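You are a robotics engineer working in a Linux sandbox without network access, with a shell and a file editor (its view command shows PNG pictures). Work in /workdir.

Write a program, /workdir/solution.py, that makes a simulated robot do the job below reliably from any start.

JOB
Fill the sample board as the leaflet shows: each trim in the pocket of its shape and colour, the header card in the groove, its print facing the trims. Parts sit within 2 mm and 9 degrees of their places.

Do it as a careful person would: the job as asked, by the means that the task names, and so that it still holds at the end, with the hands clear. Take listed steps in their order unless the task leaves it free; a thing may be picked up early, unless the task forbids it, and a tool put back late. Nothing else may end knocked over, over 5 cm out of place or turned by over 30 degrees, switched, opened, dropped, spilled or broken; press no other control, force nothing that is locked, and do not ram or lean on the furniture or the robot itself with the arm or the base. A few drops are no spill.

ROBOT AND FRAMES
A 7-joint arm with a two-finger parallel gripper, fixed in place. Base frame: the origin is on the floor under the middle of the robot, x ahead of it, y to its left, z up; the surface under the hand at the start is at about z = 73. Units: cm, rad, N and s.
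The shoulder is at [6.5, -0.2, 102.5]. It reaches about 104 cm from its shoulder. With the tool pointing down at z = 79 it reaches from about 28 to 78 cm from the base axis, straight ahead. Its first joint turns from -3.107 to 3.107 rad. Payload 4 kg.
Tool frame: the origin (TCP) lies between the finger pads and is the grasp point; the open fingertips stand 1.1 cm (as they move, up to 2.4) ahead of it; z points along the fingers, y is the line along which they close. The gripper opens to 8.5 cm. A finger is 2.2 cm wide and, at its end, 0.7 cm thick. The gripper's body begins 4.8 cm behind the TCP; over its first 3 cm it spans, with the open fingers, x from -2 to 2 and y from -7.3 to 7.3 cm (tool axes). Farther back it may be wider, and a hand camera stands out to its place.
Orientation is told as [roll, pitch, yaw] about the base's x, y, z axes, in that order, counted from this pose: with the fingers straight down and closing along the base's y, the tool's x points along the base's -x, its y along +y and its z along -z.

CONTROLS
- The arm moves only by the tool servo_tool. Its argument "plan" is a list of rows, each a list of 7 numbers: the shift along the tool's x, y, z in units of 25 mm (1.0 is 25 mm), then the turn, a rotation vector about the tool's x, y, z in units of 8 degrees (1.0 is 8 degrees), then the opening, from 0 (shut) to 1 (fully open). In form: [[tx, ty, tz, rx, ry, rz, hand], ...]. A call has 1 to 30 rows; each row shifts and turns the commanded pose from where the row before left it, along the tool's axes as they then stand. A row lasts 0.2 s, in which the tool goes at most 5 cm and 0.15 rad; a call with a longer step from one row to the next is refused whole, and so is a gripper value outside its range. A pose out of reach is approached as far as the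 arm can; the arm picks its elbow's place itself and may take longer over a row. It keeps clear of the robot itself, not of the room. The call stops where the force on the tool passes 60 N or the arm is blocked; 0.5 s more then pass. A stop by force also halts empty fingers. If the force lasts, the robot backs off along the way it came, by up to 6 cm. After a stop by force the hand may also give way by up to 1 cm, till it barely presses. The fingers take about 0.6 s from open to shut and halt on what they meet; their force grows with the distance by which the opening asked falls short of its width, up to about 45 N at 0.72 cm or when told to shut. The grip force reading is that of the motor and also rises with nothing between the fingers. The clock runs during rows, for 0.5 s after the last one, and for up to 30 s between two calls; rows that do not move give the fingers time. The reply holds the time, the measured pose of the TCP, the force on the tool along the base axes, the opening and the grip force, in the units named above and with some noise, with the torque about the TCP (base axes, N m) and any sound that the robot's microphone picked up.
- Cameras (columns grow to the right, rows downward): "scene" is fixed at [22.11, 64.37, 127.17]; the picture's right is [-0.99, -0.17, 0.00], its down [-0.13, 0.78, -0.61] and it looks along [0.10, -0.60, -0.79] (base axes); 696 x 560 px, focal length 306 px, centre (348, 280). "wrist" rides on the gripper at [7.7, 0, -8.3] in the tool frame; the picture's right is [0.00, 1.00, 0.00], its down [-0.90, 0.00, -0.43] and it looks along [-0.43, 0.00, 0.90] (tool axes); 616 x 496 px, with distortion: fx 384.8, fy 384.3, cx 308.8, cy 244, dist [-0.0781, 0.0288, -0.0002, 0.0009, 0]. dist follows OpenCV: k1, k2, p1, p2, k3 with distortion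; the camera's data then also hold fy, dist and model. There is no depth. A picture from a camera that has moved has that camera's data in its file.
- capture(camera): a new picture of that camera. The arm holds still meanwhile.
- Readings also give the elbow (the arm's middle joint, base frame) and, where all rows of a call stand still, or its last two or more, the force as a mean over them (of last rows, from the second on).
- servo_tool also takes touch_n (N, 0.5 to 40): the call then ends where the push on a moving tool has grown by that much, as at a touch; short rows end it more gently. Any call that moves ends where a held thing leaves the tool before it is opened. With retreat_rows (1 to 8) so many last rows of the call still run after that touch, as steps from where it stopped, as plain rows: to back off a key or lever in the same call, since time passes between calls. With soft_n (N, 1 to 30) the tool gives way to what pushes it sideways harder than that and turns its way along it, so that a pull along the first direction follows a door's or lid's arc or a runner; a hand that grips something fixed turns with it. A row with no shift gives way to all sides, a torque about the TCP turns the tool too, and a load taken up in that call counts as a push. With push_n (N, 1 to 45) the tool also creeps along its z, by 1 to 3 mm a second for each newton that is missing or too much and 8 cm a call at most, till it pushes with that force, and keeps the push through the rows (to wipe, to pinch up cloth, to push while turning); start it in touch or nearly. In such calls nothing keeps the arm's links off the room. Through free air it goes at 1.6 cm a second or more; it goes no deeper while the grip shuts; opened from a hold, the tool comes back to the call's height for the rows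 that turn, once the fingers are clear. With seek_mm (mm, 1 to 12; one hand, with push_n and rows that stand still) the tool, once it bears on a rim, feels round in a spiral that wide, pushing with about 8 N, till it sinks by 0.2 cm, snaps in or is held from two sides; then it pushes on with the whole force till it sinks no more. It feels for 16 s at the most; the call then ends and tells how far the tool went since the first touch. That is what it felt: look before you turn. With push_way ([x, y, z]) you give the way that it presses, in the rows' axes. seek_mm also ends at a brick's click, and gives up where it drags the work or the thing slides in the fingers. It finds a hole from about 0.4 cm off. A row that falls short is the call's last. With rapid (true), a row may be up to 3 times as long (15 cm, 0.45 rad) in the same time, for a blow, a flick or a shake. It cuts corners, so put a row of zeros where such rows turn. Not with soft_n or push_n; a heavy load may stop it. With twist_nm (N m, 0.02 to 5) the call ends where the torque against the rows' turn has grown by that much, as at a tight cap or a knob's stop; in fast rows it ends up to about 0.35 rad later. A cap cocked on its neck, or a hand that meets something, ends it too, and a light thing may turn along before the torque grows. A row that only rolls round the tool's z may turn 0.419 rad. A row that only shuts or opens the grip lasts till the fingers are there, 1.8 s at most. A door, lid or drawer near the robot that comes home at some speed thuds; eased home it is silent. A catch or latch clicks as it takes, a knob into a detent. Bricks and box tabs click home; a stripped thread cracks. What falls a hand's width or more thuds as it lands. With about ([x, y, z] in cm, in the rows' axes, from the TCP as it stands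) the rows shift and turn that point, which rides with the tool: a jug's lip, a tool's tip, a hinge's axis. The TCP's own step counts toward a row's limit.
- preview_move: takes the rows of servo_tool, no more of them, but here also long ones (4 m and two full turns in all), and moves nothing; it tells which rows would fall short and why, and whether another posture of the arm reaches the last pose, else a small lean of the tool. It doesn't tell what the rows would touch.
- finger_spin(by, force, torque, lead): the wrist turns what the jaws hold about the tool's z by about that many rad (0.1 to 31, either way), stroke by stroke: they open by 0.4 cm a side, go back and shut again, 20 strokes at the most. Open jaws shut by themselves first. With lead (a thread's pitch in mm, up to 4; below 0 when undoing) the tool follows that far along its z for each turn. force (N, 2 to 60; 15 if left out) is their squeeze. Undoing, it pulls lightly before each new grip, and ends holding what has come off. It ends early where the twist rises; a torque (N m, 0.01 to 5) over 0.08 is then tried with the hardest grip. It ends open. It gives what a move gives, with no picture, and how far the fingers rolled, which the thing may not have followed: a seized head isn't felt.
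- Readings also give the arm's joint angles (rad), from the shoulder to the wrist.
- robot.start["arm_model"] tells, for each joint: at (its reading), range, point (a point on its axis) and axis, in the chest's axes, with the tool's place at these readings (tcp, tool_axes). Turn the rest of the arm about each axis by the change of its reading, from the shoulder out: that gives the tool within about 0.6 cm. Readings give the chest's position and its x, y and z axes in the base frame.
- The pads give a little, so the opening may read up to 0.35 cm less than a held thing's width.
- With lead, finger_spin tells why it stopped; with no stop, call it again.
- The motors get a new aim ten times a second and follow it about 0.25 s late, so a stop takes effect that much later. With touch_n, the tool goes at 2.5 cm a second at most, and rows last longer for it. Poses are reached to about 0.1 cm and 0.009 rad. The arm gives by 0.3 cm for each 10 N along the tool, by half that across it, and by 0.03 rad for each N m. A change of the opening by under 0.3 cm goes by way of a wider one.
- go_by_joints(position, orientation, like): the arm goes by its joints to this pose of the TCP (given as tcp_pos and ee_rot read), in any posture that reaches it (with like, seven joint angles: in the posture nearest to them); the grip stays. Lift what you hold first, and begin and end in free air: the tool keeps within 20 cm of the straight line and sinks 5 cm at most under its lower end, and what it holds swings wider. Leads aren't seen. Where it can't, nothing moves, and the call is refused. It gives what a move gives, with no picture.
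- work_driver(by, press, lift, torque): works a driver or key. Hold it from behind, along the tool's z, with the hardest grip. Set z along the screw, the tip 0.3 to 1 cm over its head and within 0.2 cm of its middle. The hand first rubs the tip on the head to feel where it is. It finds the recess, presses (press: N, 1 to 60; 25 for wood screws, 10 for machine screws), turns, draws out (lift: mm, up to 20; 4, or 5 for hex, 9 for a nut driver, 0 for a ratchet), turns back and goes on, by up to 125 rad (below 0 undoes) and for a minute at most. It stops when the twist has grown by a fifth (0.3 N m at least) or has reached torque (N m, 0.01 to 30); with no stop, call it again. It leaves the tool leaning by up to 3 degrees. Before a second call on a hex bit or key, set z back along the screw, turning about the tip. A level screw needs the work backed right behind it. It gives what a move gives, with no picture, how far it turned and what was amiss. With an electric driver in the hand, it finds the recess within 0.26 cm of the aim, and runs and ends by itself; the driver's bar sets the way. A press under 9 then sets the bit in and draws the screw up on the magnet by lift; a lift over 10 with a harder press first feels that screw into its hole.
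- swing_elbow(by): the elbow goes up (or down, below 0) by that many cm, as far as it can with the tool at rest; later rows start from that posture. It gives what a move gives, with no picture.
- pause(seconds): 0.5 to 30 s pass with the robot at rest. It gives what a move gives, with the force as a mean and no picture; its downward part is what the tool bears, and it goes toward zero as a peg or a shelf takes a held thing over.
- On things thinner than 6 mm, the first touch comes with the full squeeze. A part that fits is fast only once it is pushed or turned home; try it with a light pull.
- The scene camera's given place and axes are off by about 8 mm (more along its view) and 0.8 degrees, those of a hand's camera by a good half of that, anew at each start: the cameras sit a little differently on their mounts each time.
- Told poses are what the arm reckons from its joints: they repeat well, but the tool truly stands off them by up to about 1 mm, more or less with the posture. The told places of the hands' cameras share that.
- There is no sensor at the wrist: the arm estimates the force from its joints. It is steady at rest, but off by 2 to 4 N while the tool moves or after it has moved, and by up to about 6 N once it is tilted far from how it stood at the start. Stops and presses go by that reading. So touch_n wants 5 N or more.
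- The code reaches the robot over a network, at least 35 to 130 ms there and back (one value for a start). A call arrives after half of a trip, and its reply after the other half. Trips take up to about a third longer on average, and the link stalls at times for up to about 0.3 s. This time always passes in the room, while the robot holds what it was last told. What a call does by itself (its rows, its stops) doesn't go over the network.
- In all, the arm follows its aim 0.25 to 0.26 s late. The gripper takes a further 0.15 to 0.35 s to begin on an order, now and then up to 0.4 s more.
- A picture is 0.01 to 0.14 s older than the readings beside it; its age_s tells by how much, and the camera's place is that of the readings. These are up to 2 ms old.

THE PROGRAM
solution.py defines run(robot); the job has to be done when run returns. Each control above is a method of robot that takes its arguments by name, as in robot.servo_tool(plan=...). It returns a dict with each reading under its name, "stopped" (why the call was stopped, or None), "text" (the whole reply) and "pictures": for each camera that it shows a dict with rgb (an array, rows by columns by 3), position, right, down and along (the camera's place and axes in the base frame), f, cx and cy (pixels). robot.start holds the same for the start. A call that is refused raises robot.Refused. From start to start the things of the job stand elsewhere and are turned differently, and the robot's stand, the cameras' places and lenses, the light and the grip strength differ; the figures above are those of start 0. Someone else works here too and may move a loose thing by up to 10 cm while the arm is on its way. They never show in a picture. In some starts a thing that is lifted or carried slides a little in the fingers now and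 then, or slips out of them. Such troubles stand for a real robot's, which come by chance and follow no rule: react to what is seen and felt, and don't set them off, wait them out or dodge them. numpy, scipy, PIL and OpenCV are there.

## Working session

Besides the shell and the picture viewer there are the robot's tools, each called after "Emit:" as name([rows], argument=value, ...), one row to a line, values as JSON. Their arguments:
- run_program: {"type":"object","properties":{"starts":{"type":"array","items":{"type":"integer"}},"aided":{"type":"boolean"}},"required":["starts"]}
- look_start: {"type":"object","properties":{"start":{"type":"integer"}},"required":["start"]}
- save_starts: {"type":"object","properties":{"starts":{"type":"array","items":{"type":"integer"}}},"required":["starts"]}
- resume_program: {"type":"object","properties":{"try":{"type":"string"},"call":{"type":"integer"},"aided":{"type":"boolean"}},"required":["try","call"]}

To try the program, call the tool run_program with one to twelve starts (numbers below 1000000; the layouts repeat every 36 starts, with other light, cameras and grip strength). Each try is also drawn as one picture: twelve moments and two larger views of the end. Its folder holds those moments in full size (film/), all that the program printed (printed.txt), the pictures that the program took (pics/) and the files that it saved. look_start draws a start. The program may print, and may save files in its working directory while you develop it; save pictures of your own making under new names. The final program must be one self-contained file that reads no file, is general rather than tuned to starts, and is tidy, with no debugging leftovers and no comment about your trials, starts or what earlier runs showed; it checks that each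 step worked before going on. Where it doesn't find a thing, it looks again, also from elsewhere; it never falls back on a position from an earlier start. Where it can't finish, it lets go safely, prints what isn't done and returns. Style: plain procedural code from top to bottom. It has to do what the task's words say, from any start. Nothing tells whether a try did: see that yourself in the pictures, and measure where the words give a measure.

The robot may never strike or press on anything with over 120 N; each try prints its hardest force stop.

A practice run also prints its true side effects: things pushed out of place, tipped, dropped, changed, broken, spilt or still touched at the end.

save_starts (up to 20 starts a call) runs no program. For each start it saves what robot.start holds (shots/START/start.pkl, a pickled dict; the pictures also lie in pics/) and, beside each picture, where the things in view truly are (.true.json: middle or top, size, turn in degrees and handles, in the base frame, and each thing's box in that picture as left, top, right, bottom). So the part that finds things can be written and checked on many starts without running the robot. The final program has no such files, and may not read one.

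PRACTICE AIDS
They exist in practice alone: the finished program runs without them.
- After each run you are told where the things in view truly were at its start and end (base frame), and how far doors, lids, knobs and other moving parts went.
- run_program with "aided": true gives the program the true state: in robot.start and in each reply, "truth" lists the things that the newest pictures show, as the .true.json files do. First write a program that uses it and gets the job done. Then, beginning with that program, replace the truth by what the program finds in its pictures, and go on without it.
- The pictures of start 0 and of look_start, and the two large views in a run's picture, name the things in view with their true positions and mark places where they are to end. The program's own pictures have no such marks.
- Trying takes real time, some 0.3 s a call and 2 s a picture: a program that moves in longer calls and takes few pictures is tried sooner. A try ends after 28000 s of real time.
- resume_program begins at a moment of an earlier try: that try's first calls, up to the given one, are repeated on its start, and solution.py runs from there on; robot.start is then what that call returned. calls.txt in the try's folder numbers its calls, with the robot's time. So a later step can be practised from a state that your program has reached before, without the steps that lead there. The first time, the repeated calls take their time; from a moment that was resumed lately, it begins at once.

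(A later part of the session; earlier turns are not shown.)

```bash
cd /workdir && sed -n 620,1180p dev/final.py
```

```text
def floor_under(job, point):
    if (abs(carry(inverse(job.board), point)[:2]) < (11.5, 9.5)).all():
        return job.board[2, 3]
    on_tray = any((abs(carry(inverse(pose), point)[:2]) < (6.3, 12.5)).all()
                  for name, pose in job.fixtures.items() if "tray" in name)
    return job.table_z + TRAY_FLOOR * on_tray


def corners_of(part):
    return carry(part.pose, np.vstack(SHAPES[part.kind]))


def known_shapes(job, colour, without=None):
    """What is known to show about that colour: its stripe, the trims and the card."""
    alike = [name for name in HUES if abs(HUES[name][0] - HUES[colour][0]) < 20]
    stripes = [carry(job.board, block(*STRIPE[1:], 0, 0) + (x, STRIPE[0], 0))
               for x, name in zip(COLUMN_X, job.columns) if name in alike]
    return stripes + [corners_of(part) for part in job.parts
                      if part.colour in alike and part.pose is not None and part is not without]


def in_the_way(solids, points, eye):
    """Which obstacles stand on the eye's side of the points and hide any of them."""
    local = solids.frames[:, :3, :3] @ np.vstack([points, eye]).T + solids.frames[:, :3, 3:]
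    points, eye, halves = local[..., :-1], local[..., -1:], solids.halves[..., None]
    middle, ways = points.mean(2, keepdims=True), eye - points + 1e-9
    ahead = ((np.clip(middle, -halves, halves) - middle) * (eye - middle)).sum((1, 2)) > 0
    near, far = ((side * np.sign(ways) * halves - points) / ways for side in (-1, 1))
    hit = np.maximum(near.max(1), 0.7 / np.linalg.norm(ways, axis=1)) < np.minimum(far.min(1), 1)
    return ahead & hit.any(1)


def views_on(job, views, part, pose):
    """The views with a mask on what hides a part at a pose, and on other things of its colour."""
    solids, corners = obstacles(job, without=part), carry(pose, np.vstack(SHAPES[part.kind]))
    masked = []
    for view in views:
        ahead = in_the_way(solids, corners, view.pose[:3, 3])
        boxes = [carry(inverse(frame), block(2, 2, -1, 1) * half)
                 for frame, half in zip(solids.frames[ahead], solids.halves[ahead])]
        masked.append(hiding(view, boxes + known_shapes(job, part.colour, without=part)))
    return masked


def fit_part(job, views, part, pose, slack, **options):
    """fit_trim on what isn't hidden. A drum lock's cord hole is followed during its first tries."""
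    views = views_on(job, views, part, pose)
    pose, share = fit_trim(views, part, pose, slack, **options)
    if part.kind == "drum lock" and pose[2, 2] > 0.99 and part.tries < 8:
        pose = aim_at_hole(views, pose)
    return pose, share


def sightings(job, views, colour):
    """The unexplained patches of a colour, grouped by the spot where they lie."""
    groups = []
    for view in views:
        for outline in colour_patches(view, colour, mask_of(view, known_shapes(job, colour))):
            spot = at_height(view, [outline.mean(0)], job.table_z + 1.4)[0]
            floor_z = floor_under(job, spot)
            spot = at_height(view, [outline.mean(0)], floor_z + 1.0)[0]
            x, y, _ = carry(inverse(job.fixtures["leaflet"]), spot)
            if abs(x) < 21 and y > 0:
                continue
            group = next((group for group in groups if np.linalg.norm(group.spot - spot) < 1.3), None)
            if group is None:
                group = SimpleNamespace(spot=spot, views=[], matches=[])
                groups.append(group)
            group.views.append(view)
            group.matches.append(match_patch(view, outline, floor_z))
    return groups


def best_rest(group, kind):
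    """How badly a kind of trim explains a group of patches, its pose, and the views that agree."""
    misses, middles = (np.array(column) for column in zip(*(match[kind] for match in group.matches)))
    costs = np.minimum(misses - 2, 0.02 * (misses - 2)).sum(0) + 0.25 * (1 - ATTITUDES[kind][:, 2, 2])
    best = costs.argmin()
    agree = misses[:, best] <= max(2.0, misses[:, best].min())
    rest = ATTITUDES[kind][best]
    pose = pose_of(middles[agree, best].mean(0) - rest[:, 2] * SIZES[kind][2] / 2, rest)
    return costs[best], pose, [view for view, good in zip(group.views, agree) if good]


def spot_trims(job, views):
    """Note where the views show trims that were missing or have been moved. True if there are any."""
    news = False
    for colour in COLOURS:
        parts = [part for part in job.parts if part.colour == colour]
        rests = [[best_rest(group, part.kind) for part in parts] for group in sightings(job, views, colour)]
        costs = np.array([[rest[0] for rest in row] for row in rests]).reshape(-1, len(parts))
        for row, column in zip(*linear_sum_assignment(costs)):
            part, (cost, pose, agreeing) = parts[column], rests[row][column]
            if cost > 0.03:
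                continue
            pose, share = fit_part(job, agreeing, part, pose, sliding(part.kind, pose))
            found = part.pose is None and share > (0.5 if cost < 0 else 0.8)
            if found or share > 0.9 and cost < -1 and not part.seated:
                part.pose, part.seated, news = pose, False, True
    return news


def place_of(job, part):
    if part.kind == "card":
        return job.board @ pose_of((0, GROOVE_Y, -POCKET_DEPTH))
    x = COLUMN_X[job.columns.index(part.colour)]
    return job.board @ pose_of((x, POCKETS[part.kind][0], -POCKET_DEPTH))


def check_seat(job, views, part):
    """Note and tell whether the views show a part in its place; on the rim it would seem shifted."""
    place = place_of(job, part)
    verdicts = []
    for view in views:
        pose, share = fit_part(job, [view], part, place, sliding(part.kind, place),
                               lowest=POCKET_DEPTH - 0.07)
        distance, angle = apart(place, pose)
        verdicts.append(share > 0.55 and distance < 0.17 and angle < 7 * DEG)
    part.seated = np.mean(verdicts) > 0.5
    if part.seated:
        part.pose = place
    return part.seated


def follow_board(job, view, guess=None):
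    """Bring the board's pose up to date from a view, leaving out what the parts hide. True if it shows."""
    guess = job.board if guess is None else guess
    view = hiding(view, [np.maximum(corners_of(part), (-np.inf, -np.inf, job.board[2, 3] + 0.2))
                         for part in job.parts if part.pose is not None])
    board = fit_rims(view, guess)
    if board is None:
        board = fit_rims(view, guess, reaches=(25, 12, 6, 3, 2))
    if board is not None:
        job.board = board
        for part in job.parts:
            if part.seated:
                part.pose = place_of(job, part)
    return board is not None


# ---------------------------------------------------------------- the arm and the hand

def hand_pose(position, yaw, pitch=0.0):
    """Fingers down, turned by yaw; a pitch above 0 leans the hand away from its camera's side."""
    return pose_of(position, turn(UP * yaw) @ turn([0, pitch, 0]) @ TOOL_DOWN)


def tool_pose(reply):
    rotation = Rotation.from_euler("xyz", reply["ee_rot"]).as_matrix()
    return pose_of(reply["tcp_pos"], rotation @ TOOL_DOWN)


def tip_reach(opening):
    """How far the fingertips stand ahead of the TCP: they swing on links 5.75 cm long."""
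    return np.sqrt(5.75 ** 2 - (opening / 2 - 0.57) ** 2) - 3.3


def measure_arm(start):
    model = start["arm_model"]
    points = np.array(model["point"] + [model["tcp"]], float) + start["chest position"]
    lengths = np.linalg.norm(np.diff(points[[1, 3, 5, 7]], axis=0), axis=1)
    return SimpleNamespace(shoulder=np.r_[points[0, :2], points[1, 2]],
                           upper=lengths[0], fore=lengths[1], hand=lengths[2])


def wrist_of(arm, pose):
    return pose[:3, 3] - arm.hand * pose[:3, 2] - arm.shoulder


def upper_arm_slope(arm, wrist):
    span = np.linalg.norm(wrist)
    cosine = (span ** 2 + arm.upper ** 2 - arm.fore ** 2) / (2 * span * arm.upper)
    return np.arcsin(wrist[2] / span) + np.arccos(min(cosine, 1))


def last_joint(arm, pose):
    """The last joint's angle at a pose with the elbow up and ahead of the shoulder, or None where
    that is out of reach."""
    wrist = wrist_of(arm, pose)
    span = np.linalg.norm(wrist)
    if not 25.2 < span < arm.upper + arm.fore - 1.4 or upper_arm_slope(arm, wrist) > 84 * DEG:
        return None
    side = unit(np.array([-wrist[1], wrist[0], 0]))
    droop = np.arccos((span ** 2 + arm.fore ** 2 - arm.upper ** 2) / (2 * span * arm.fore))
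    fore = turn(side * droop) @ wrist / span @ pose[:3, :3]
    hinge = unit(np.array([fore[1], -fore[0], 0]))
    angle = np.arctan2(hinge[0], -hinge[1])
    bend = np.arccos(np.clip(fore[2], -1, 1))
    if 12 * DEG < bend < 113 * DEG and pose[:3, :3] @ hinge @ side > 0.2 and abs(angle) < 167 * DEG:
        return angle
    return None


def lean_and_yaw(pose):
    axis = np.array([pose[1, 2], -pose[0, 2], 0])
    lean = unit(axis) * np.arctan2(np.linalg.norm(axis), -pose[2, 2])
    return lean, heading((turn(-lean) @ pose[:3, :3] @ TOOL_DOWN)[:, 0])


def yaw_change(job, start, end):
    """The turn about the vertical between two poses that keeps the last joint in its range."""
    joint = last_joint(job.arm, end)
    change = lean_and_yaw(end)[1] - lean_and_yaw(start)[1]
    if joint is None:
        return wrap(change)
    expected = joint - job.reply["joint angles"][6] + wrap(
        heading(wrist_of(job.arm, end)) - heading(wrist_of(job.arm, start)))
    return expected + wrap(change - expected)


def line(start, end, step=4.5, spin=None):
    """Poses from start to end, one for each row; spin is the turn about the vertical."""
    (lean, yaw), (end_lean, end_yaw) = lean_and_yaw(start), lean_and_yaw(end)
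    spin = wrap(end_yaw - yaw) if spin is None else spin
    shift = end[:3, 3] - start[:3, 3]
    angle = np.hypot(spin, np.linalg.norm(end_lean - lean))
    count = 1 + int(max(np.linalg.norm(shift) / step, angle / 0.12))
    return [pose_of(start[:3, 3] + shift * t,
                    turn(lean + (end_lean - lean) * t) @ turn(UP * (yaw + spin * t)) @ TOOL_DOWN)
            for t in np.arange(1, count + 1) / count]


def send(job, poses, pressing=False, **options):
    """Move through the poses, with a row or more for each. True if nothing stopped the arm.

    Rows count from the commanded pose, which isn't told; job.aim follows it from the readings.
    """
    poses = [pose for start, end in zip([job.aim] + poses, poses) for pose in line(start, end, 4.8)]
    for first in range(0, len(poses), 30):
        rows = []
        for pose in poses[first:first + 30]:
            step = inverse(job.aim) @ pose
            rows.append(np.r_[step[:3, 3] / 2.5, turn_vector(step[:3, :3]) / (8 * DEG),
                              min(job.opening / FULL_OPENING, 1.0)].tolist())
            job.aim = pose
        job.reply = job.robot.servo_tool(plan=rows, **options)
        job.tool = tool_pose(job.reply)
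        distance, angle = apart(job.aim, job.tool)
        if job.reply["stopped"] or distance > 1.5 or angle > 0.06:
            touched = "touch_n" in options and angle < 0.02
            job.aim = pose_of(job.tool[:3, 3], job.aim[:3, :3]) if touched else job.tool
            return False
    if not pressing:
        error = inverse(job.aim) @ job.tool
        job.aim = job.aim @ pose_of(error[:3, 3] * (0.4 if distance < 0.15 else 0.9),
                                    turn(0.15 * turn_vector(error[:3, :3])))
    return True


def glide(job, pose, step=4.5):
    return send(job, line(job.aim, pose, step) + [pose])


def raise_elbow(job):
    """Swing the elbow back up where it has drifted aside, so that the arm's postures stay alike."""
    top = job.arm.shoulder[2] + job.arm.upper * np.sin(upper_arm_slope(job.arm, wrist_of(job.arm, job.tool)))
    sag = top - job.reply["elbow"][2]
    if sag > 1.5:
        job.reply = job.robot.swing_elbow(by=float(sag))
        send(job, [job.aim])


def set_opening(job, opening):
    job.opening = opening
    send(job, [job.aim] * 3)


def feel_down(job, depth, step):
    """Lower the tool until it meets something. True if it did."""
    return not send(job, line(job.aim, shifted(job.aim, -depth * UP), step), touch_n=8)


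def touch_down(job, depth, step=0.1):
    """Lower the tool until it bears on something. True if it does.

    The force is only an estimate, so a touch counts once it repeats at the same height.
    """
    bottom, height = job.aim[2, 3] - depth, np.inf
    while feel_down(job, max(job.aim[2, 3] - bottom, 0.7), step):
        if height - job.tool[2, 3] < 0.08 or job.tool[2, 3] < bottom:
            return True
        height = job.tool[2, 3]
    return False


def finger_sections(opening):
    """A finger with its links, from the tip back, as rows of z, half x, inner y and outer y."""
    tip, half = tip_reach(opening), opening / 2
    return np.array([(tip, 1.1, half, half + 0.7), (tip - 1.2, 1.1, half, half + 1.3),
                     (tip - 3.7, 1.1, half, half + 1.5), (tip - 4.7, 1.5, half + 0.1, half + 3.2),
                     (-4.8, 2.0, 0.4 * half + 0.4, 5.3 + 0.45 * half),
                     (-7.8, 2.0, 0.5, 6.3 + 0.25 * half)])


def look(job):
    """A picture from the hand's camera, with the tool's pose and the fingers masked."""
    view = make_view(job.robot.capture(camera="wrist")["pictures"]["wrist"], job.tool @ job.mount)
    view.tool = job.tool
    sections = finger_sections(job.reply["opening"])
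    return hiding(view, [
        carry(job.tool, [(sign * x, side * y, z) for z, x, *ys in pair for y in ys for sign in (-1, 1)])
        for side in (-1, 1) for pair in zip(sections, sections[1:])])


# ---------------------------------------------------------------- keeping clear and planning

# The things round the board as boxes: middle, size, and how far to stay off.
TRAY_BOXES = [((0, 0, 0), (12.6, 25.0, 2 * TRAY_FLOOR), 0.1)] + [
    box for side in (-1, 1) for box in (((6.0 * side, 0, 0), (0.9, 25.3, 2.2), 0.1),
                                        ((0, 12.2 * side, 0), (12.9, 0.9, 2.2), 0.1))]
BOXES = {"left tray": TRAY_BOXES, "right tray": TRAY_BOXES,
         "label box": [((0, 0, 0), (12.2, 11.0, 14.8), 0.5), ((0, -5.5, 0), (10.0, 2.2, 14.8), 0.5),
                       ((0, -4.4, 0), (6.2, 9.0, 15.2), 0.6)],
         "shirts": [((0, 0, 0), (19.0, 23.0, 8.4), 0.5)],
         "leaflet": [((0, 8.0, 10.0), (42.0, 16.0, 40.0), 0.6)],
         "holder": [((0, 0, 0), (15.4, 4.4, 1.6), 0.3), ((0, 0, 0), (15.4, 2.0, 3.6), 0.3)]}
BOARD_BOXES = [((0, 0, -0.9), (23.0, 19.0, 1.8), 0.1), ((0, GROOVE_Y, 0), (15.2, 1.8, 1.2), 0.1),
               ((0, 0, -10 - FACE_HEIGHT), (400, 400, 20), 0.1)]
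UNSEEN_BOXES = [((side * 75, 50, 0), (60, 60, 50), 0.5) for side in (-1, 1)]

# How high above a trim's underside the fingertips may take it, the best first.
RISES = {"drum lock": (0.7, 1.3), "twin lock": (0.7, 1.3), "bell end": (0.65, 0.9),
         "buckle": (0.62, 0.85)}
RISES_LYING = (0.25, 0.55)
PITCHES = np.r_[-40:-10:10, -15:61:5] * DEG
PICK_PLAY = 1.3
RELEASE_PLAY = 0.7
TIGHT_PLAY = 0.6


def obstacles(job, without=None):
    """Everything that the hand has to keep off, as boxes whose upright edges may be rounded."""
    rows = [(job.board, *box, 0.0) for box in BOARD_BOXES + UNSEEN_BOXES]
    for name, pose in job.fixtures.items():
        lean = pose_of(rotation=LEAFLET_LEAN) if name == "leaflet" else np.eye(4)
        rows += [(pose @ lean, *box, 0.0) for box in BOXES[name]]
    for part in job.parts:
        if part is not without and part.pose is not None:
            size = SIZES[part.kind]
            margin = 0.5 if part.kind == "card" else 0.08 if part.seated else 0.25
            rows.append((part.pose, UP * size[2] / 2, size, margin, size[0] / 2 * (part.kind in ROUND)))
    poses, middles, sizes, margins, radii = zip(*rows)
    return SimpleNamespace(
        frames=np.array([inverse(pose @ pose_of(middle)) for pose, middle in zip(poses, middles)]),
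        halves=np.array(sizes) / 2, margins=np.array(margins), radii=np.array(radii))


@lru_cache(maxsize=64)
def hand_points(opening):
    """Points on the fingers, cameras and wrist in the tool frame, each with the room it needs."""
    sections = finger_sections(opening)[::-1]
    fingers = []
    for z in sections[-1, 0] - np.r_[0:2:0.5, 2:10:1.0]:
        width, *sides = (np.interp(z, sections[:, 0], column) for column in sections.T[1:])
        fingers += product(np.linspace(-width, width, 5), np.outer((-1, 1), sides).ravel(), [z])
    wrist = [(*way * 4.9, z) for way in COMPASS[::2] for z in np.arange(-8.3, -36, -2.3)]
    ticks = np.linspace(-2.2, 2.2, 4)
    camera = carry(CAMERA_MOUNT, list(product(ticks, ticks, (0, -1.5, -3))))
    module = list(product((5.0, 8.0), 2.1 * ticks, (-15.0, -17.0, -19.5)))
    points = np.vstack([fingers, wrist, camera, module])
    return np.c_[points, np.clip(-0.12 * (points[:, 2] + 1), 0, 0.5)]


def part_points(kind, pose):
    """Points on the box round a part, in the form that hand_points has."""
    length, width, height = SIZES[kind]
    points = carry(pose, list(product(np.linspace(-length / 2, length / 2, int(length) + 2),
                                      (-width / 2, 0, width / 2), (0, height))))
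    return np.c_[points, np.zeros(len(points))]


def gaps(solids, pose, points):
    """The room left between each obstacle and the points at a pose."""
    frames = solids.frames @ pose
    beyond = abs(frames[:, :3, :3] @ points[:, :3].T + frames[:, :3, 3:]) - solids.halves[..., None]
    (x, y, z), radii = beyond.swapaxes(0, 1), solids.radii[:, None]

    def join(a, b):
        return np.sqrt(np.maximum(a, 0) ** 2 + np.maximum(b, 0) ** 2) + np.minimum(np.maximum(a, b), 0)

    return (join(join(x + radii, y + radii) - radii, z) - points[:, 3]).min(1) - solids.margins


def awkwardness(job, solids, pose, points, lift=6.0):
    """A cost for the hand at a pose: small with room to spare, and over 10 where it is too tight."""
    joint = last_joint(job.arm, pose)
    if joint is None or last_joint(job.arm, shifted(pose, lift * UP)) is None:
        return np.inf
    room = gaps(solids, pose, points)
    if (room < -0.7 * solids.margins).any():
        return np.inf
    crowding = 2 * (np.maximum(1 - room / 0.8, 0) ** 2).sum()
    return 0.04 * joint ** 2 + crowding + (10 - 30 * room.min()) * (room.min() < 0)


def out_of_sight(job, solids, kind, pose, tool):
    """Whether something hides a trim's middle from the camera of a hand at that pose."""
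    return in_the_way(solids, middle_of(kind, pose)[None], (tool @ job.mount)[:3, 3]).any()


def closing_ways(kind, pose):
    """The yaws of the hand at which the fingers close squarely on a trim, with its width there."""
    if kind not in ROUND:
        return [(heading(pose[:, axis]) + side * np.pi / 2, SIZES[kind][axis])
                for axis in (0, 1) for side in (-1, 1) if abs(pose[2, axis]) < 0.6]
    if abs(pose[2, 2]) > 0.99:
        return [(heading(way), SIZES[kind][0]) for way in COMPASS]
    return [(heading(side * pose[:, 2]), SIZES[kind][0]) for side in (-1, 1)]


def grips_on(kind, pose, purpose):
    """Ways to take a trim squarely by its middle, each with the tilt after which it rests again.

    A drum lock is best taken with its cord hole toward the camera.
    """
    corners = carry(pose, np.vstack(SHAPES[kind]))
    body = carry(pose, UP * min(0.4 * SIZES[kind][2], 1.0))
    rises = RISES[kind] if abs(pose[2, 2]) > 0.7 else RISES_LYING
    for (yaw, width), pitch, rise in product(closing_ways(kind, pose), PITCHES, rises):
        ahead, axis, _ = turn(UP * yaw).T
        lean = np.arctan2(pose[:3, 2] @ ahead, pose[2, 2])
        quarters = round(lean / (np.pi / 2))
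        tilt = (quarters - (purpose == "upright") * np.sign(quarters)) * np.pi / 2 - lean
        if not -46 * DEG < pitch + tilt < 61 * DEG:
            continue
        tool = hand_pose(body, yaw, pitch)
        tip = body + tool[:3, 0] * 1.1 * np.clip(pitch / (45 * DEG), -1, 1)
        tip[2] = corners[:, 2].min() + rise + 1.1 * abs(np.sin(pitch))
        if abs(tilt) > 45 * DEG:
            next_up = turn(-tilt * axis) @ UP
            needed = (corners @ next_up).min() + 0.3 + 1.1 * abs(np.sin(pitch + tilt))
            tip += ahead * (needed - tip @ next_up) / (ahead @ next_up)
        tool[:3, 3] = tip - tool[:3, 2] * tip_reach(width)
        cost = 2 * abs(pitch) + 2 * max(-pitch, 0) + (pitch + tilt) ** 2 + 1.5 * rises.index(rise)
        if kind == "drum lock" and purpose == "pocket":
            eye = carry(inverse(pose) @ tool, CAMERA_MOUNT[:3, 3]) + 2 * UP
            cost += 6 * max(0.45 - abs(unit(eye)[1]), 0)
        yield SimpleNamespace(cost=cost, pick=tool, width=width, opening=width + PICK_PLAY, body=body,
                              ahead=ahead, hold=inverse(pose) @ tool, tilt=turn(tilt * axis))


def cramped_grips(kind, pose, grip):
    """A grip's variants for a trim in a corner: barely open, off its middle, or askew as far as the
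    closing pads still catch it."""
    corners = carry(pose, np.vstack(SHAPES[kind])) - grip.body
    length = np.ptp(corners @ grip.ahead)
    reach, skews = length / 2 - 0.2, np.arange(-45, 46, 15) * DEG
    if kind in ROUND and abs(pose[2, 2]) > 0.7:
        reach, skews = 0.6, [0]
    for side, skew, play in product((0, -1, 1), skews, (PICK_PLAY, TIGHT_PLAY)):
        limit = (46 - 15 * (length > 3) - 15 * abs(side)) * DEG
        if abs(skew) > min(np.arctan(0.9 * length / grip.width), limit):
            continue
        shift = side * reach * grip.ahead - 0.3 * abs(side) * UP
        pick = level_pose(grip.body + shift, skew) @ shifted(grip.pick, -grip.body)
        opening = play + min((grip.width + 2.2 * abs(np.sin(skew))) / np.cos(skew),
                             2 * abs((corners - shift) @ pick[:3, 1]).max())
        risk = 30 * skew ** 2 + abs(side) * (4 + 20 * abs(skew)) + 4 * (PICK_PLAY - play)
        yield SimpleNamespace(cost=grip.cost + risk, pick=pick, width=grip.width, opening=round(opening, 1),
                              hold=inverse(pose) @ shifted(grip.pick, shift), tilt=grip.tilt)


def free_spots(job, solids, near):
    """Spots on the trays and in front of the board where a trim can be put down, nearest first."""
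    spots = [carry(pose, (0, y, TRAY_FLOOR)) for name, pose in job.fixtures.items() if "tray" in name
             for y in np.arange(-8, 8.1, 2)]
    spots.sort(key=lambda spot: np.linalg.norm(spot - near))
    spots += [carry(job.board, (x, -14, -FACE_HEIGHT)) for x in np.arange(-9, 9.1, 3)]
    probe = np.array([(*way * radius, 0.5, 0) for way in COMPASS for radius in (0.5, 2.0, 3.5)])
    return [spot for spot in spots if gaps(solids, pose_of(spot), probe).min() > 0]


def pocket_goals(job, part, pose, grip):
    """The trim's poses in its pocket, each with a cost for the turn that leads there."""
    if part.kind == "bell end":
        yaws = heading(COMPASS.T) - heading(grip.hold[:, 1])
    else:
        yaws = 0, np.pi
    for yaw in yaws:
        goal = place_of(job, part) @ level_pose((0, 0, 0), yaw)
        yield 0.05 * apart(pose, goal)[1], goal


def spot_goals(part, pose, tilt, spots):
    """The trim's poses when it is put down on the free spots."""
    for (rank, spot), way in product(enumerate(spots), COMPASS[::2]):
        goal = pose_of(rotation=turn(UP * heading(way)) @ tilt @ pose[:3, :3])
        lowest = carry(goal, np.vstack(SHAPES[part.kind]))[:, 2].min()
        yield 0.1 * rank, shifted(goal, spot - np.r_[middle_of(part.kind, goal)[:2], lowest])


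def moves_for(job, part, pose, purpose):
    """Moves that bring a trim to its "pocket", put it down more "upright" or just "elsewhere"."""
    solids = obstacles(job, without=part)
    spots = [] if purpose == "pocket" else free_spots(job, solids, pose[:3, 3])
    grips = list(grips_on(part.kind, pose, purpose))
    if purpose == "elsewhere":
        grips = [variant for grip in grips for variant in cramped_grips(part.kind, pose, grip)]
    for grip in grips:
        grip.cost += awkwardness(job, solids, grip.pick, hand_points(grip.opening))
        grip.cost += 4 * (grip.cost < np.inf and out_of_sight(job, solids, part.kind, pose, grip.pick))
        for distance, angle in (apart(missed, grip.pick) for missed in part.misses):
            grip.cost += (angle < 22 * DEG) * (3 * (distance < 1.5) + 3 * (distance < 0.2))
    moves, useful = [], 0
    for grip in sorted((grip for grip in grips if grip.cost < np.inf), key=lambda grip: grip.cost):
        goals = (pocket_goals(job, part, pose, grip) if purpose == "pocket"
                 else spot_goals(part, pose, grip.tilt, spots))
        points = hand_points(grip.width + RELEASE_PLAY)
        found = [SimpleNamespace(pick=grip.pick, put=goal @ grip.hold, goal=goal, final=purpose == "pocket",
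                                 width=grip.width, opening=grip.opening,
                                 cost=grip.cost + cost + awkwardness(job, solids, goal @ grip.hold, points))
                 for cost, goal in goals]
        moves += [move for move in found if move.cost < np.inf]
        useful += any(move.cost - grip.cost < 10 for move in found)
        if useful >= (20 if purpose == "pocket" else 3):
            break
    return sorted(moves, key=lambda move: move.cost)


def plan_move(job, part):
    """The next move for a trim: straight on toward its pocket if it can, else by way of a free spot.

    After a grip has missed, these two take turns.
    """
    def onward(pose):
        return moves_for(job, part, pose, "pocket" if pose[2, 2] > 0.99 else "upright")[:1]

    moves, other_way = onward(part.pose), len(part.misses) % 2
    if not moves or moves[0].cost > 12 or other_way:
        for detour in moves_for(job, part, part.pose, "elsewhere")[:60:3]:
            if any(move.cost < 12 for move in onward(detour.goal)):
                detour.cost += -4 if other_way else 4
                moves.append(detour)
                break
    return min(moves, key=lambda move: move.cost, default=None)


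def plan_drag(job, part):
    """Where the shut fingertips can bear on a trim, and the shift that brings it into the open."""
    solids, points = obstacles(job, without=part), hand_points(0.0)
    corners = corners_of(part)
    body = np.c_[corners + 0.3 * UP, np.zeros(len(corners))]
    top = np.r_[middle_of(part.kind, part.pose)[:2], corners[:, 2].max()]

    def crowding(shift):
        spaces = np.array([gaps(solids, pose_of(shift * t), body) for t in np.linspace(0.2, 1, 5)])
        stretch = max(np.linalg.norm(top + shift - job.arm.shoulder) - 78, 0)
        return np.exp(-spaces[-1] / 1.5).sum() - 10 * min(spaces.min(), 0) + 0.03 * stretch

    presses = []
    for way, pitch in product(COMPASS, PITCHES):
        tool = hand_pose(top, heading(way), pitch) @ pose_of((1.1 * np.sign(pitch), 0, -tip_reach(0)))
        presses.append((awkwardness(job, solids, tool, points) + 6 * abs(pitch), tool))
    presses.sort(key=lambda press: press[0])
    shifts = [np.r_[way * length, 0] for way in COMPASS for length in (1.5, 2.5, 4.0)]
    for shift, (cost, tool) in product(sorted(shifts, key=crowding)[:24], presses[:12]):
        if cost + awkwardness(job, solids, shifted(tool, shift), points) < np.inf:
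            return SimpleNamespace(tool=tool, shift=shift)
    return None
```

```bash
cd /workdir && sed -n 1180,1500p dev/final.py
```

```text
    return None


def route(job, goal, points, solids):
    """Up above any trim, across on the lowest line that is clear of everything, and down."""
    start = job.aim
    spin = yaw_change(job, start, goal)
    for z in job.table_z + np.arange(3.6, 35):
        first, last = (shifted(pose, UP * max(z - carry(pose, points[:, :3])[:, 2].min(), 0))
                       for pose in (start, goal))
        if all(gaps(solids, pose, points).min() > 0.8 for pose in [first] + line(first, last, 1.0, spin)):
            break
    return line(start, first, 3.0) + [first] + line(first, last, spin=spin) + [last] + line(last, goal, 2.5)


def turn_shoulder_over(job, points, solids):
    """Leave the mirrored posture, in which the first joint soon meets its limit.

    That is done high up with the upper arm almost upright, so the tool hardly swings.
    """
    bearing = heading(wrist_of(job.arm, job.tool))
    high = hand_pose(job.arm.shoulder + turn(UP * bearing) @ (36, 0, 2), bearing + np.pi)
    send(job, route(job, high, points, solids))
    raise_elbow(job)
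    try:
        job.reply = job.robot.go_by_joints(position=high[:3, 3].tolist(),
                                           orientation=[0.0, 0.0, float(wrap(bearing + np.pi))],
                                           like=[float(bearing), 0.15, 0.0, 1.7, 0.0, 1.3, 0.0])
    except job.robot.Refused:
        return
    job.aim = job.tool = tool_pose(job.reply)


def travel(job, goal, held=None):
    """Go to a pose, if need be by way of the middle of the board. True if the hand got there."""
    points = hand_points(max(job.opening, job.reply["opening"]))
    if held is not None:
        points = np.vstack([points, part_points(held.kind, held.in_hand)])
    solids = obstacles(job, without=held)
    if abs(job.reply["joint angles"][2]) > 1.0 and job.reply["joint angles"][1] < 0:
        turn_shoulder_over(job, points, solids)
    if send(job, route(job, goal, points, solids) + [goal]):
        if held is None:
            raise_elbow(job)
        return True
    if held is not None and not holding(job, held):
        return False
    middle = job.board[:3, 3]
    hub = hand_pose(middle + 16 * UP, heading(job.arm.shoulder - middle))
    return (send(job, route(job, hub, points, solids))
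            and send(job, route(job, goal, points, solids) + [goal]))


def view_of(job, target, distance, yaw=None, pitch=25 * DEG):
    """Look at a target from the free viewpoint nearest to the wanted one."""
    yaw = heading(job.arm.shoulder - target) if yaw is None else yaw
    job.opening = FULL_OPENING
    solids, points = obstacles(job), hand_points(FULL_OPENING)
    changes = sorted(product(range(-180, 180, 15), range(-30, 31, 5), (0, 4, 8, 14)),
                     key=lambda change: abs(change[0]) + 6 * abs(change[1]) + 12 * change[2])
    for spin, lean, farther in changes:
        pose = hand_pose((0, 0, 0), yaw + spin * DEG, pitch + lean * DEG)
        pose = shifted(pose, target - carry(pose @ CAMERA_MOUNT, UP * (distance + farther)))
        if last_joint(job.arm, pose) is not None and gaps(solids, pose, points).min() > 3:
            travel(job, pose)
            break
    return look(job)


# ---------------------------------------------------------------- looking round

SURVEY = ((0, -12), (-24, -12), (-24, 3), (-24, 18), (0, 17), (22, 18), (22, 3), (22, -12))
OUTSKIRTS = ((0, 0), (42, -14), (42, 22), (10, 20), (-10, 20), (-42, 18), (-42, -12))


def assume_board(job, board):
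    """Take a pose for the board, and keep clear of where things may stand round it."""
    job.board, job.table_z = board, board[2, 3] - FACE_HEIGHT
    job.fixtures = {name: board @ pose_of((*side, -FACE_HEIGHT)) for name, (_, side, _) in FIXTURES.items()}


def find_board(job):
    """Find the board from high above, where the scene camera shows it or else along the table."""
    face_z, scene = ROUGH_TABLE_Z + FACE_HEIGHT, job.robot.start["pictures"]["scene"]
    assume_board(job, spot_board(make_view(scene, told_pose(scene)), face_z)[1])
    sweep = [np.r_[job.arm.shoulder[:2] + 48 * COMPASS[index], face_z] for index in (4, 2, 0, -2, -4)]
    for spot in [job.board[:3, 3]] + sweep:
        view = view_of(job, spot, 41)
        score, board = spot_board(view, face_z, spot[:2], (40, 40))
        if score > 0.45 and fit_rims(view, board) is not None:
            assume_board(job, board)
            return True
    return False


def measure_board(job):
    """Calibrate the hand's camera on the board, at last with the fingertips on its face.

    Gives the views, or none if they don't agree with each other.
    """
    middle, side = job.board[:3, 3], 1 if job.reply["joint angles"][6] > 0 else -1
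    yaw, near = heading(job.arm.shoulder - middle), round(heading(job.board[:, 0]) / DEG)
    views, sights = [], []
    for spin, pitch, distance in ((130, 0, 25), (60, 5, 23), (0, 20, 25), (-60, 0, 23), (-130, 5, 23)):
        view = view_of(job, middle, distance, yaw + side * spin * DEG, pitch * DEG)
        guess = spot_board(view, middle[2], middle[:2], (26, 26), range(near - 8, near + 9, 4))[1]
        camera = camera_over_board(view, guess)
        views.append(view)
        if camera is not None:
            sights.append((view.tool, camera))
    if len(sights) < 4:
        return []
    mount, board, miss = calibrate(sights, job.board)
    if miss > 0.3:
        return []
    assume_board(job, board)
    job.opening = 0.0
    travel(job, hand_pose(carry(board, (0, -0.25, tip_reach(0) + 1.5)), lean_and_yaw(job.aim)[1]))
    set_opening(job, 0.0)
    touched = touch_down(job, 3.0)
    close = look(job)
    glide(job, shifted(job.aim, 6 * UP))
    board[2, 3] = close.tool[2, 3] - tip_reach(0)
    mount, board, _ = calibrate(sights, board)
    close.pose = close.tool @ mount
    seen = fit_rims(close, board, reaches=(14, 7, 3, 2))
    if not touched or seen is None:
        return []
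    job.mount = shifted(mount, (seen[2, 3] - board[2, 3]) * UP)
    assume_board(job, board)
    for view in views:
        view.pose = view.tool @ job.mount
    return views


def survey(job):
    """Find and measure the board, then what stands and lies round it. True if that worked."""
    near = measure_board(job) if find_board(job) else []
    if not near:
        return False
    wide = [view_of(job, carry(job.board, (*spot, -FACE_HEIGHT)), 33) for spot in SURVEY]
    job.columns = column_colours(near, job.board)
    for name, (shape, _, mix) in FIXTURES.items():
        job.fixtures[name] = find_fixture(wide, job.fixtures[name], shape, mix)[0]
    card, contrast = find_fixture(near + wide, job.board @ pose_of((0, 15, -1)), CARD_PRINT, PRINT_MIX)
    job.parts[-1].pose = card if contrast > 0.3 else job.fixtures["holder"] @ pose_of(HOLDER_FLOOR * UP)
    job.fixtures["holder"] = shifted(job.parts[-1].pose, -HOLDER_FLOOR * UP)
    spot_trims(job, near + wide)
    return True


def regain_board(job):
    """Find the board afresh from higher up, with the grip as it is."""
    glide(job, shifted(job.aim, 12 * UP), 2.5)
    view = look(job)
    follow_board(job, view, spot_board(view, job.board[2, 3], job.board[:2, 3], (30, 30))[1])


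def how_it_lies(job, views, part, guess):
    """A trim's pose near a guess, level or askew on something, or None if the views don't show it.

    Only a pocket's rim is low enough to tilt it slightly; elsewhere nearly level means level.
    """
    starts = [guess] + [best_rest(group, part.kind)[1] for group in sightings(job, views, part.colour)
                        if np.linalg.norm(group.spot - guess[:3, 3]) < 6]
    fits = []
    for start in starts:
        level = abs(wrap(np.arccos(np.clip(start[2, 2], -1, 1)), np.pi / 2)) < 0.01
        pose, share = fit_part(job, views, part, start, sliding(part.kind, start), reaches=(16, 8, 4, 2))
        fits.append((share + 0.08 * level, pose))
        for start in (start, pose):
            pose, share = fit_part(job, views, part, start, ANY_WAY, reaches=(12, 8, 5, 3, 2))
            fits.append((share, pose))
    share, pose = max(fits, key=lambda fit: fit[0])
    floor_z = floor_under(job, pose[:3, 3])
    if pose[2, 2] > 0.99 and floor_z < job.board[2, 3] and abs(pose[2, 3] - floor_z) < 0.35:
        pose = level_pose((*pose[:2, 3], floor_z), heading(pose[:, 0]))
        pose = fit_part(job, views, part, pose, sliding(part.kind, pose), reaches=(4, 2))[0]
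    return pose if share > 0.55 else None


def inspect(job, part, guess):
    """Look at a trim from three sides to tell where it is."""
    middle = middle_of(part.kind, guess)
    yaw = heading(job.arm.shoulder - middle)
    views = [view_of(job, middle, 20, yaw + spin * DEG, pitch * DEG)
             for spin, pitch in ((55, 0), (0, 45), (-55, 0))]
    part.pose, part.seated = guess, False
    if floor_under(job, middle) == job.board[2, 3]:
        follow_board(job, views[1])
    part.pose = None
    if not check_seat(job, views, part):
        part.pose = how_it_lies(job, views, part, guess)
        spot_trims(job, views)


def search_for(job, part):
    """Look for a trim under the hand, then all over the table. True if it turns up."""
    spots = [carry(job.board, (*spot, -FACE_HEIGHT)) for spot in SURVEY + OUTSKIRTS]
    last = np.r_[job.tool[:2, 3], job.table_z]
    for spot in [last] + sorted(spots, key=lambda spot: np.linalg.norm(spot - last)):
        view = view_of(job, spot, 30)
        spot_trims(job, [view])
        guesses = [part.pose] if part.pose is not None else [
            best_rest(group, part.kind)[1] for group in sightings(job, [view], part.colour)]
        for guess in guesses[:2]:
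            inspect(job, part, guess)
            if part.pose is not None:
                return True
    return False


# ---------------------------------------------------------------- moving the trims

HOVER = 3.5
SUNK = 0.22


def holding(job, part):
    return job.reply["opening"] > 0.6 * part.width and "left the tool" not in str(job.reply["stopped"])


def let_go(job, play=RELEASE_PLAY):
    """Open a little and draw the fingers straight up."""
    set_opening(job, job.reply["opening"] + play)
    send(job, [shifted(job.aim, rise * UP) for rise in (0.2, 0.6, 1.2, 2.2, HOVER, HOVER)])


def set_down_here(job):
    touch_down(job, job.tool[2, 3] - job.table_z, 0.2)
    let_go(job)


def sees_in_place(job, view, part, reaches):
    """Refine a lying trim's pose from a close view. False if it is no longer about where it was."""
    if out_of_sight(job, obstacles(job, without=part), part.kind, part.pose, view.tool):
        return True
    pose, share = fit_part(job, [view], part, part.pose, sliding(part.kind, part.pose), reaches=reaches)
    distance, angle = apart(pose, part.pose)
    part.pose = pose if share > 0.38 else None
    return part.pose is not None and distance < 0.5 and angle < 15 * DEG


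def between_pads(job, part):
    """A part's pose in the tool frame once the pads have centred it and turned it square to them."""
    pose = inverse(job.tool) @ part.pose
    middle = middle_of(part.kind, pose) * (1, 0, 1)
    axis = pose[:3, 2 if part.kind in ROUND else abs(pose[1, :3]).argmax()]
    square = unit(axis * ((1, 0, 1) if part.kind in ROUND else (0, 1, 0)))
    rotation = turn(unit(np.cross(axis, square)) * np.arccos(min(axis @ square, 1))) @ pose[:3, :3]
    return pose_of(middle - rotation[:, 2] * SIZES[part.kind][2] / 2, rotation)


def pick_up(job, part, move):
    """Take a trim as planned, looking at it on the way down. True if it is in the fingers."""
    grip = inverse(part.pose) @ move.pick
    job.opening = move.opening
    if not travel(job, shifted(move.pick, HOVER * UP)):
        return False
    view = look(job)
    there = sees_in_place(job, view, part, (10, 5, 3, 2))
    if spot_trims(job, [view]) or not there:
        return False
    tool = part.pose @ grip
    glide(job, shifted(tool, HOVER * UP))
    if feel_down(job, HOVER, 0.4):
        part.misses.append(tool)
    elif sees_in_place(job, look(job), part, (6, 3, 2)) and apart(part.pose @ grip, job.tool)[0] < 0.4:
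        set_opening(job, 0.0)
        widest = move.width + 0.45 if move.final else move.opening - 0.3
        if move.width - 0.45 < job.reply["opening"] < widest:
            part.in_hand, part.width, part.misses = between_pads(job, part), job.reply["opening"], []
            return True
        part.misses.append(tool)
        set_opening(job, move.opening)
    glide(job, shifted(tool, HOVER * UP), 2.0)
    inspect(job, part, tool @ inverse(grip))
    return False


def track_held(job, view, part):
    """Note how far the held trim has slid down between the pads, if the camera sees it from the side."""
    before = view.tool @ part.in_hand
    pose, share = fit_part(job, [view], part, before, (0, 0, 0.3, 0, 0, 0), reaches=(14, 7, 3, 2))
    slid = before[2, 3] - pose[2, 3]
    seen = share > 0.4 and unit(view.pose[:3, 3] - pose[:3, 3])[2] < 0.94
    part.pose = pose if seen and 0.08 < slid < 1.2 else before
    part.in_hand = inverse(view.tool) @ part.pose


def seated_tool(job, part):
    """The tool's pose with the held part in its place, by the least turn."""
    place = place_of(job, part)
    spin = heading((inverse(place) @ job.tool @ part.in_hand)[:, 0])
    if part.kind != "bell end":
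        spin -= wrap(spin, np.pi)
    return place @ level_pose((0, 0, 0), spin) @ inverse(part.in_hand)


def lower_into(job, tool, depth, spread):
    """Sink the held part toward the tool's goal. Gives how far the tool stays above that.

    Where the part meets the rim, it is rubbed lightly round an ellipse with the half axes in spread.
    """
    if not glide(job, shifted(tool, (job.aim[2, 3] - tool[2, 3]) * UP), 0.3):
        return np.inf
    if not feel_down(job, max(job.aim[2, 3] - tool[2, 3] - depth - 0.3, 0.1), 0.15):
        above = shifted(tool, (depth + 0.25) * UP)
        send(job, [above] + line(above, shifted(tool, -0.1 * UP), 0.08), pressing=True, touch_n=5)
    height = job.tool[2, 3] - tool[2, 3]
    if height < 0.12:
        return height
    rows = int(np.linalg.norm(spread[0]) * 250)
    spiral = [shifted(tool, (1 - t) * np.array([np.cos(t * rows / 2.5), np.sin(t * rows / 2.5)]) @ spread
                      + (height - 0.08 - 0.07 * t) * UP) for t in np.linspace(0, 1, rows)]
    send(job, spiral, pressing=True, touch_n=14)
    glide(job, shifted(tool, (job.tool[2, 3] - tool[2, 3]) * UP))
    bottom = shifted(tool, (min(height - depth, 0) - 0.1) * UP)
    send(job, line(job.aim, bottom, 0.08), pressing=True, touch_n=5)
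    return job.tool[2, 3] - tool[2, 3]
```

```bash
cd /workdir && sed -n 1500,1800p dev/final.py
```

```text
def put_in_pocket(job, part, tool):
    """Carry the held trim to its pocket and seat it. True if it went in and was let go."""
    for attempt, radius in enumerate((0.12, 0.22)):
        if not travel(job, shifted(tool, (POCKET_DEPTH + 1.2) * UP), part) or not holding(job, part):
            return False
        view = look(job)
        track_held(job, view, part)
        if not follow_board(job, view) and attempt == 0:
            regain_board(job)
            tool = seated_tool(job, part)
            continue
        tool = seated_tool(job, part)
        height = lower_into(job, tool, POCKET_DEPTH, radius * np.eye(3)[:2])
        if not holding(job, part):
            return False
        if height < SUNK:
            let_go(job)
            view = look(job)
            part.pose = place_of(job, part)
            follow_board(job, view)
            if not check_seat(job, [view], part):
                inspect(job, part, part.pose)
            return True
    return False


def put_down(job, part, tool):
    """Set the held trim down by touch where the tool's pose says. True if that spot was still free."""
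    if not travel(job, shifted(tool, HOVER * UP), part) or not holding(job, part):
        return False
    view = look(job)
    track_held(job, view, part)
    if spot_trims(job, [hiding(view, [corners_of(part)])]):
        return False
    feel_down(job, HOVER - 1.2, 0.3)
    touch_down(job, job.aim[2, 3] - tool[2, 3] + 0.7)
    if job.tool[2, 3] - tool[2, 3] > 1.4 and holding(job, part):
        glide(job, shifted(job.aim, HOVER * UP), 1.0)
        return False
    part.pose = job.tool @ part.in_hand
    let_go(job, PICK_PLAY)
    inspect(job, part, part.pose)
    return True


def give_up_hold(job, part):
    """Put the trim down on a free spot if it is still held; if it isn't, it has to be looked for."""
    for _ in range(3):
        part.pose = None
        if not holding(job, part):
            return
        solids, points = obstacles(job), hand_points(part.width + PICK_PLAY)
        pose = job.tool @ part.in_hand
        spots = [spot for spot in free_spots(job, solids, pose[:3, 3])
                 if np.linalg.norm(spot[:2] - pose[:2, 3]) > 3]
        goals = spot_goals(part, pose, np.eye(3), spots)
        tools = [(cost, goal @ inverse(part.in_hand)) for cost, goal in goals]
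        tools.sort(key=lambda pair: pair[0] + awkwardness(job, solids, pair[1], points))
        if tools and put_down(job, part, tools[0][1]):
            return
    part.pose = None
    set_down_here(job)


def drag_out(job, part):
    """Draw a trim that can't be gripped into the open, under a light press. True if there was a way."""
    drag = plan_drag(job, part)
    if drag is None:
        return False
    set_opening(job, 0.0)
    if travel(job, shifted(drag.tool, 1.5 * UP)) and touch_down(job, 2.2):
        pressed = shifted(job.aim, -0.15 * UP)
        send(job, [pressed] + line(pressed, shifted(pressed, drag.shift), 0.2), pressing=True, touch_n=12)
    glide(job, shifted(job.aim, HOVER * UP), 0.5)
    inspect(job, part, shifted(part.pose, drag.shift))
    return True


def place_trim(job, part):
    for _ in range(14):
        if (part.pose is None and not search_for(job, part)) or part.seated:
            return
        part.tries += 1
        move = plan_move(job, part)
        if move is None:
            if not drag_out(job, part):
                return
        elif pick_up(job, part, move):
            if not (put_in_pocket if move.final else put_down)(job, part, move.put):
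                give_up_hold(job, part)


# ---------------------------------------------------------------- moving the card

CARD_TOP = rectangle_rim(0, 0, 14.0, 0.3, 0.04, outward=-1) + (0, 0, 5.5, 0, 0, 0)
CARD_OPENING = 2.2


def tipped(pose, side, angle):
    """The card's pose turned in its plane about the bottom corner on that side, which stays lowest."""
    corner = pose_of((7.0 * side, 0, 0))
    return pose @ corner @ pose_of(rotation=turn((0, side * angle, 0))) @ inverse(corner)


def front_view(job, pose):
    return view_of(job, carry(pose, (0, -2, 2)), 24, heading(pose[:, 1]), -12 * DEG)


def fit_card(job, view, card, pose, slack):
    """The card's pose refined on the top and the sides of its print, and the share that agrees."""
    view = hiding(view, [carry(pose, block(16.0, 0.6, -0.5, 1.2))])
    return fit_part(job, [view], card, pose, slack, axes=pose[:3, :3], reaches=(10, 5, 3, 2))


def card_in_groove(job, card):
    """Look for the card in the groove, level or with a corner up on its end. True if it is there."""
    place = place_of(job, card)
    view = front_view(job, place)
    guesses = [tipped(place, side, GROOVE_END_HEIGHT / 14) for side in (0, -1, 1)]
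    fits = [fit_card(job, view, card, guess, (0.3, 0.02, 0.02, 0.05, 0.002, 0)) for guess in guesses]
    pose, share = max(fits, key=lambda fit: fit[1])
    off = (middle_of("card", pose) - middle_of("card", place)) @ place[:3, :3]
    card.pose = pose if share > 0.5 else None
    card.seated = share > 0.5 and (abs(off) < (0.3, 0.18, 0.2)).all()
    return share > 0.5


def card_in_holder(job, card):
    """Look for the card's print from both sides, at its holder and next to it. True if it is there."""
    for x, yaw in product((0, -9, 9), (0, np.pi)):
        guess = job.fixtures["holder"] @ level_pose((x, 0, HOLDER_FLOOR), yaw)
        view = front_view(job, guess)
        guess = fit_fixture([view], guess, CARD_PRINT, PRINT_MIX)[0]
        pose, share = fit_card(job, view, card, guess, (0.3, 0.3, 0.02, 0, 0.01, 0.03))
        if share > 0.6:
            card.pose = pose
            job.fixtures["holder"] = level_pose(np.r_[pose[:2, 3], job.table_z], heading(pose[:, 0]))
            return True
    return False


def card_grip(job, card):
    """The best hold on the card's top edge, with the camera just over one end: its cost, the tool's
    pose and the card's pose in the hand. At the limit of the arm's reach, hand and card lean a little."""
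    solids, points = obstacles(job, without=card), hand_points(CARD_OPENING)
    options = []
    for yaw, pitch, lean in product((0, np.pi), np.arange(-20, 31, 10) * DEG, np.arange(-8, 9, 2) * DEG):
        grip = hand_pose((np.cos(yaw), 0, 3.7), yaw, pitch) @ pose_of(-UP * tip_reach(0.3))
        tools = nudged(card.pose, (0, 0, 0, lean, 0, 0)) @ grip, place_of(job, card) @ grip
        cost = sum(awkwardness(job, solids, tool, points, lift=0.0) for tool in tools)
        options.append((cost + 6 * abs(pitch) + 20 * abs(lean), tools[0], inverse(grip)))
    return min(options, key=lambda option: option[0])


def track_card(view, card, pose):
    """Refine the card's pose on the end of its top edge under the camera. True if it shows there."""
    end = np.array([7 * np.sign(view.tool[:3, 0] @ pose[:3, 0]), 0, 5.5])
    fit = fit_rims(view, pose, CARD_TOP[CARD_TOP[:, 0] / end[0] > 0.65], (14, 7, 3, 2))
    if fit is not None:
        seen = at_height(view, [project(view, carry(fit, end))], carry(pose, end)[2])[0]
        pose = pose @ pose_of((carry(inverse(pose), seen) - end) * (1, 0, 0))
    card.pose, card.in_hand = pose, inverse(view.tool) @ pose
    return fit is not None


def pick_up_card(job, card):
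    """Take the card by its top edge and draw it up. True if it is in the fingers."""
    cost, tool, in_hand = card_grip(job, card)
    job.opening = CARD_OPENING
    if not (cost < np.inf and travel(job, shifted(tool, HOVER * UP))
            and track_card(look(job), card, card.pose)):
        return False
    if not feel_down(job, HOVER, 0.3):
        set_opening(job, 0.0)
        card.in_hand, card.width = in_hand, 0.3
        if holding(job, card):
            glide(job, shifted(job.aim, 1.5 * UP), 0.3)
            return holding(job, card)
    let_go(job, PICK_PLAY)
    return False


def square_card(job, card):
    """Stand the held card on a rail of the groove, which sets it level between the pads, and measure
    it there, with the dark groove behind its top edge. True if its place in the hand is then known."""
    side = np.copysign(0.5, (inverse(card.in_hand) @ job.mount)[1, 3] - 0.1)
    rail = pose_of((0, side, GROOVE_DEPTH))
    if not (travel(job, shifted(place_of(job, card) @ rail @ inverse(card.in_hand), 1.5 * UP), card)
            and touch_down(job, 2.5) and holding(job, card)):
        return False
    view = look(job)
    card.pose = job.tool @ card.in_hand
    follow_board(job, view)
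    slid = card.pose[2, 3] - (place_of(job, card) @ rail)[2, 3]
    return track_card(view, card, shifted(card.pose, -slid * UP)) or abs(slid) < 0.2


def slot_card(job, card, reach):
    """Dip one corner into the groove, slide it up to the groove's end and lay the card level.

    reach is how far it feels to the sides and toward that end. Gives the height at which it stays.
    """
    place = place_of(job, card)
    side = 1 if (job.arm.shoulder - place[:3, 3]) @ place[:3, 0] > 0 else -1

    def tool(x, y, z, angle):
        return tipped(place @ pose_of((side * x, y, z)), side, angle * DEG) @ inverse(card.in_hand)

    send(job, [shifted(job.aim, 0.6 * UP)] + [tool(-0.5, 0, z, 4) for z in (1.6, 1.5, 1.3, 1.3)])
    dip = [tool(-0.5, 0.7 * reach * np.sin(row * np.pi / 4) * (1 - row / 36), z, 4)
           for row, z in enumerate(np.linspace(1.1, 0.4, 25))]
    slide = [tool(x, 0, 0.4, 4) for x in np.linspace(-0.4, reach, 6)]
    lay = [tool(reach, 0, 0.3 + angle / 40, angle) for angle in np.arange(4, -0.1, -0.5)]
    if send(job, dip + slide + lay, pressing=True, touch_n=12):
        send(job, [tool(reach * max(z, 0) / 0.3, 0, z, 0) for z in np.arange(0.25, -0.12, -0.05)],
             pressing=True, touch_n=8)
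    return (job.tool @ card.in_hand)[2, 3] - place[2, 3]


def put_in_groove(job, card):
    """Seat the held card in the groove, or else stand it back in its holder, and let go."""
    for reach, enough in ((0.14, 0.15), (0.25, 0.15), (0.14, 0.5), (0.3, 0.5)):
        if square_card(job, card) and slot_card(job, card, reach) < enough or not holding(job, card):
            break
    else:
        holder = job.fixtures["holder"] @ pose_of(HOLDER_FLOOR * UP)
        travel(job, shifted(holder @ inverse(card.in_hand), 2.0 * UP), card)
        touch_down(job, 2.5)
    let_go(job, PICK_PLAY)


def place_card(job, card):
    for _ in range(6):
        places = (card_in_groove, card_in_holder) if card.tries else (card_in_holder, card_in_groove)
        if not any(found(job, card) for found in places) or card.seated:
            return
        card.tries += 1
        if pick_up_card(job, card):
            put_in_groove(job, card)


# ---------------------------------------------------------------- the job

def check_board(job):
    """Look over the whole board, and closely at any trim that doesn't seem to be in its place."""
    doubtful = [part for part in job.parts[:-1] if part.seated]
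    for spin in (70 * DEG, -70 * DEG):
        view = view_of(job, job.board[:3, 3], 28, heading(job.board[:, 1]) + spin, 0.0)
        if not follow_board(job, view):
            regain_board(job)
        doubtful = [part for part in doubtful if not check_seat(job, [view], part)]
    for part in doubtful:
        inspect(job, part, part.pose)


def fill_board(job):
    for _ in range(3):
        for part in job.parts:
            if not part.seated:
                (place_card if part.kind == "card" else place_trim)(job, part)
        check_board(job)
        if all(part.seated for part in job.parts):
            return


def run(robot):
    start = robot.start
    tool = tool_pose(start)
    parts = [SimpleNamespace(kind=kind, colour=colour, pose=None, seated=False, tries=0, misses=[])
             for kind, colour in [*product(KINDS, COLOURS), ("card", "header")]]
    job = SimpleNamespace(robot=robot, reply=start, arm=measure_arm(start), tool=tool, aim=tool, parts=parts,
                          opening=FULL_OPENING, mount=inverse(tool) @ told_pose(start["pictures"]["wrist"]))
    try:
        if any(survey(job) for _ in range(3)):
            fill_board(job)
        else:
            print("The sample board was not found.")
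    except robot.Refused as refusal:
        print(f"The robot refused a move: {refusal}")
        job.aim = job.tool
        if job.opening == 0:
            set_down_here(job)
    for part in job.parts:
        if not part.seated:
            print(f"Not done: the {part.colour} {part.kind} is not in its place.")
```

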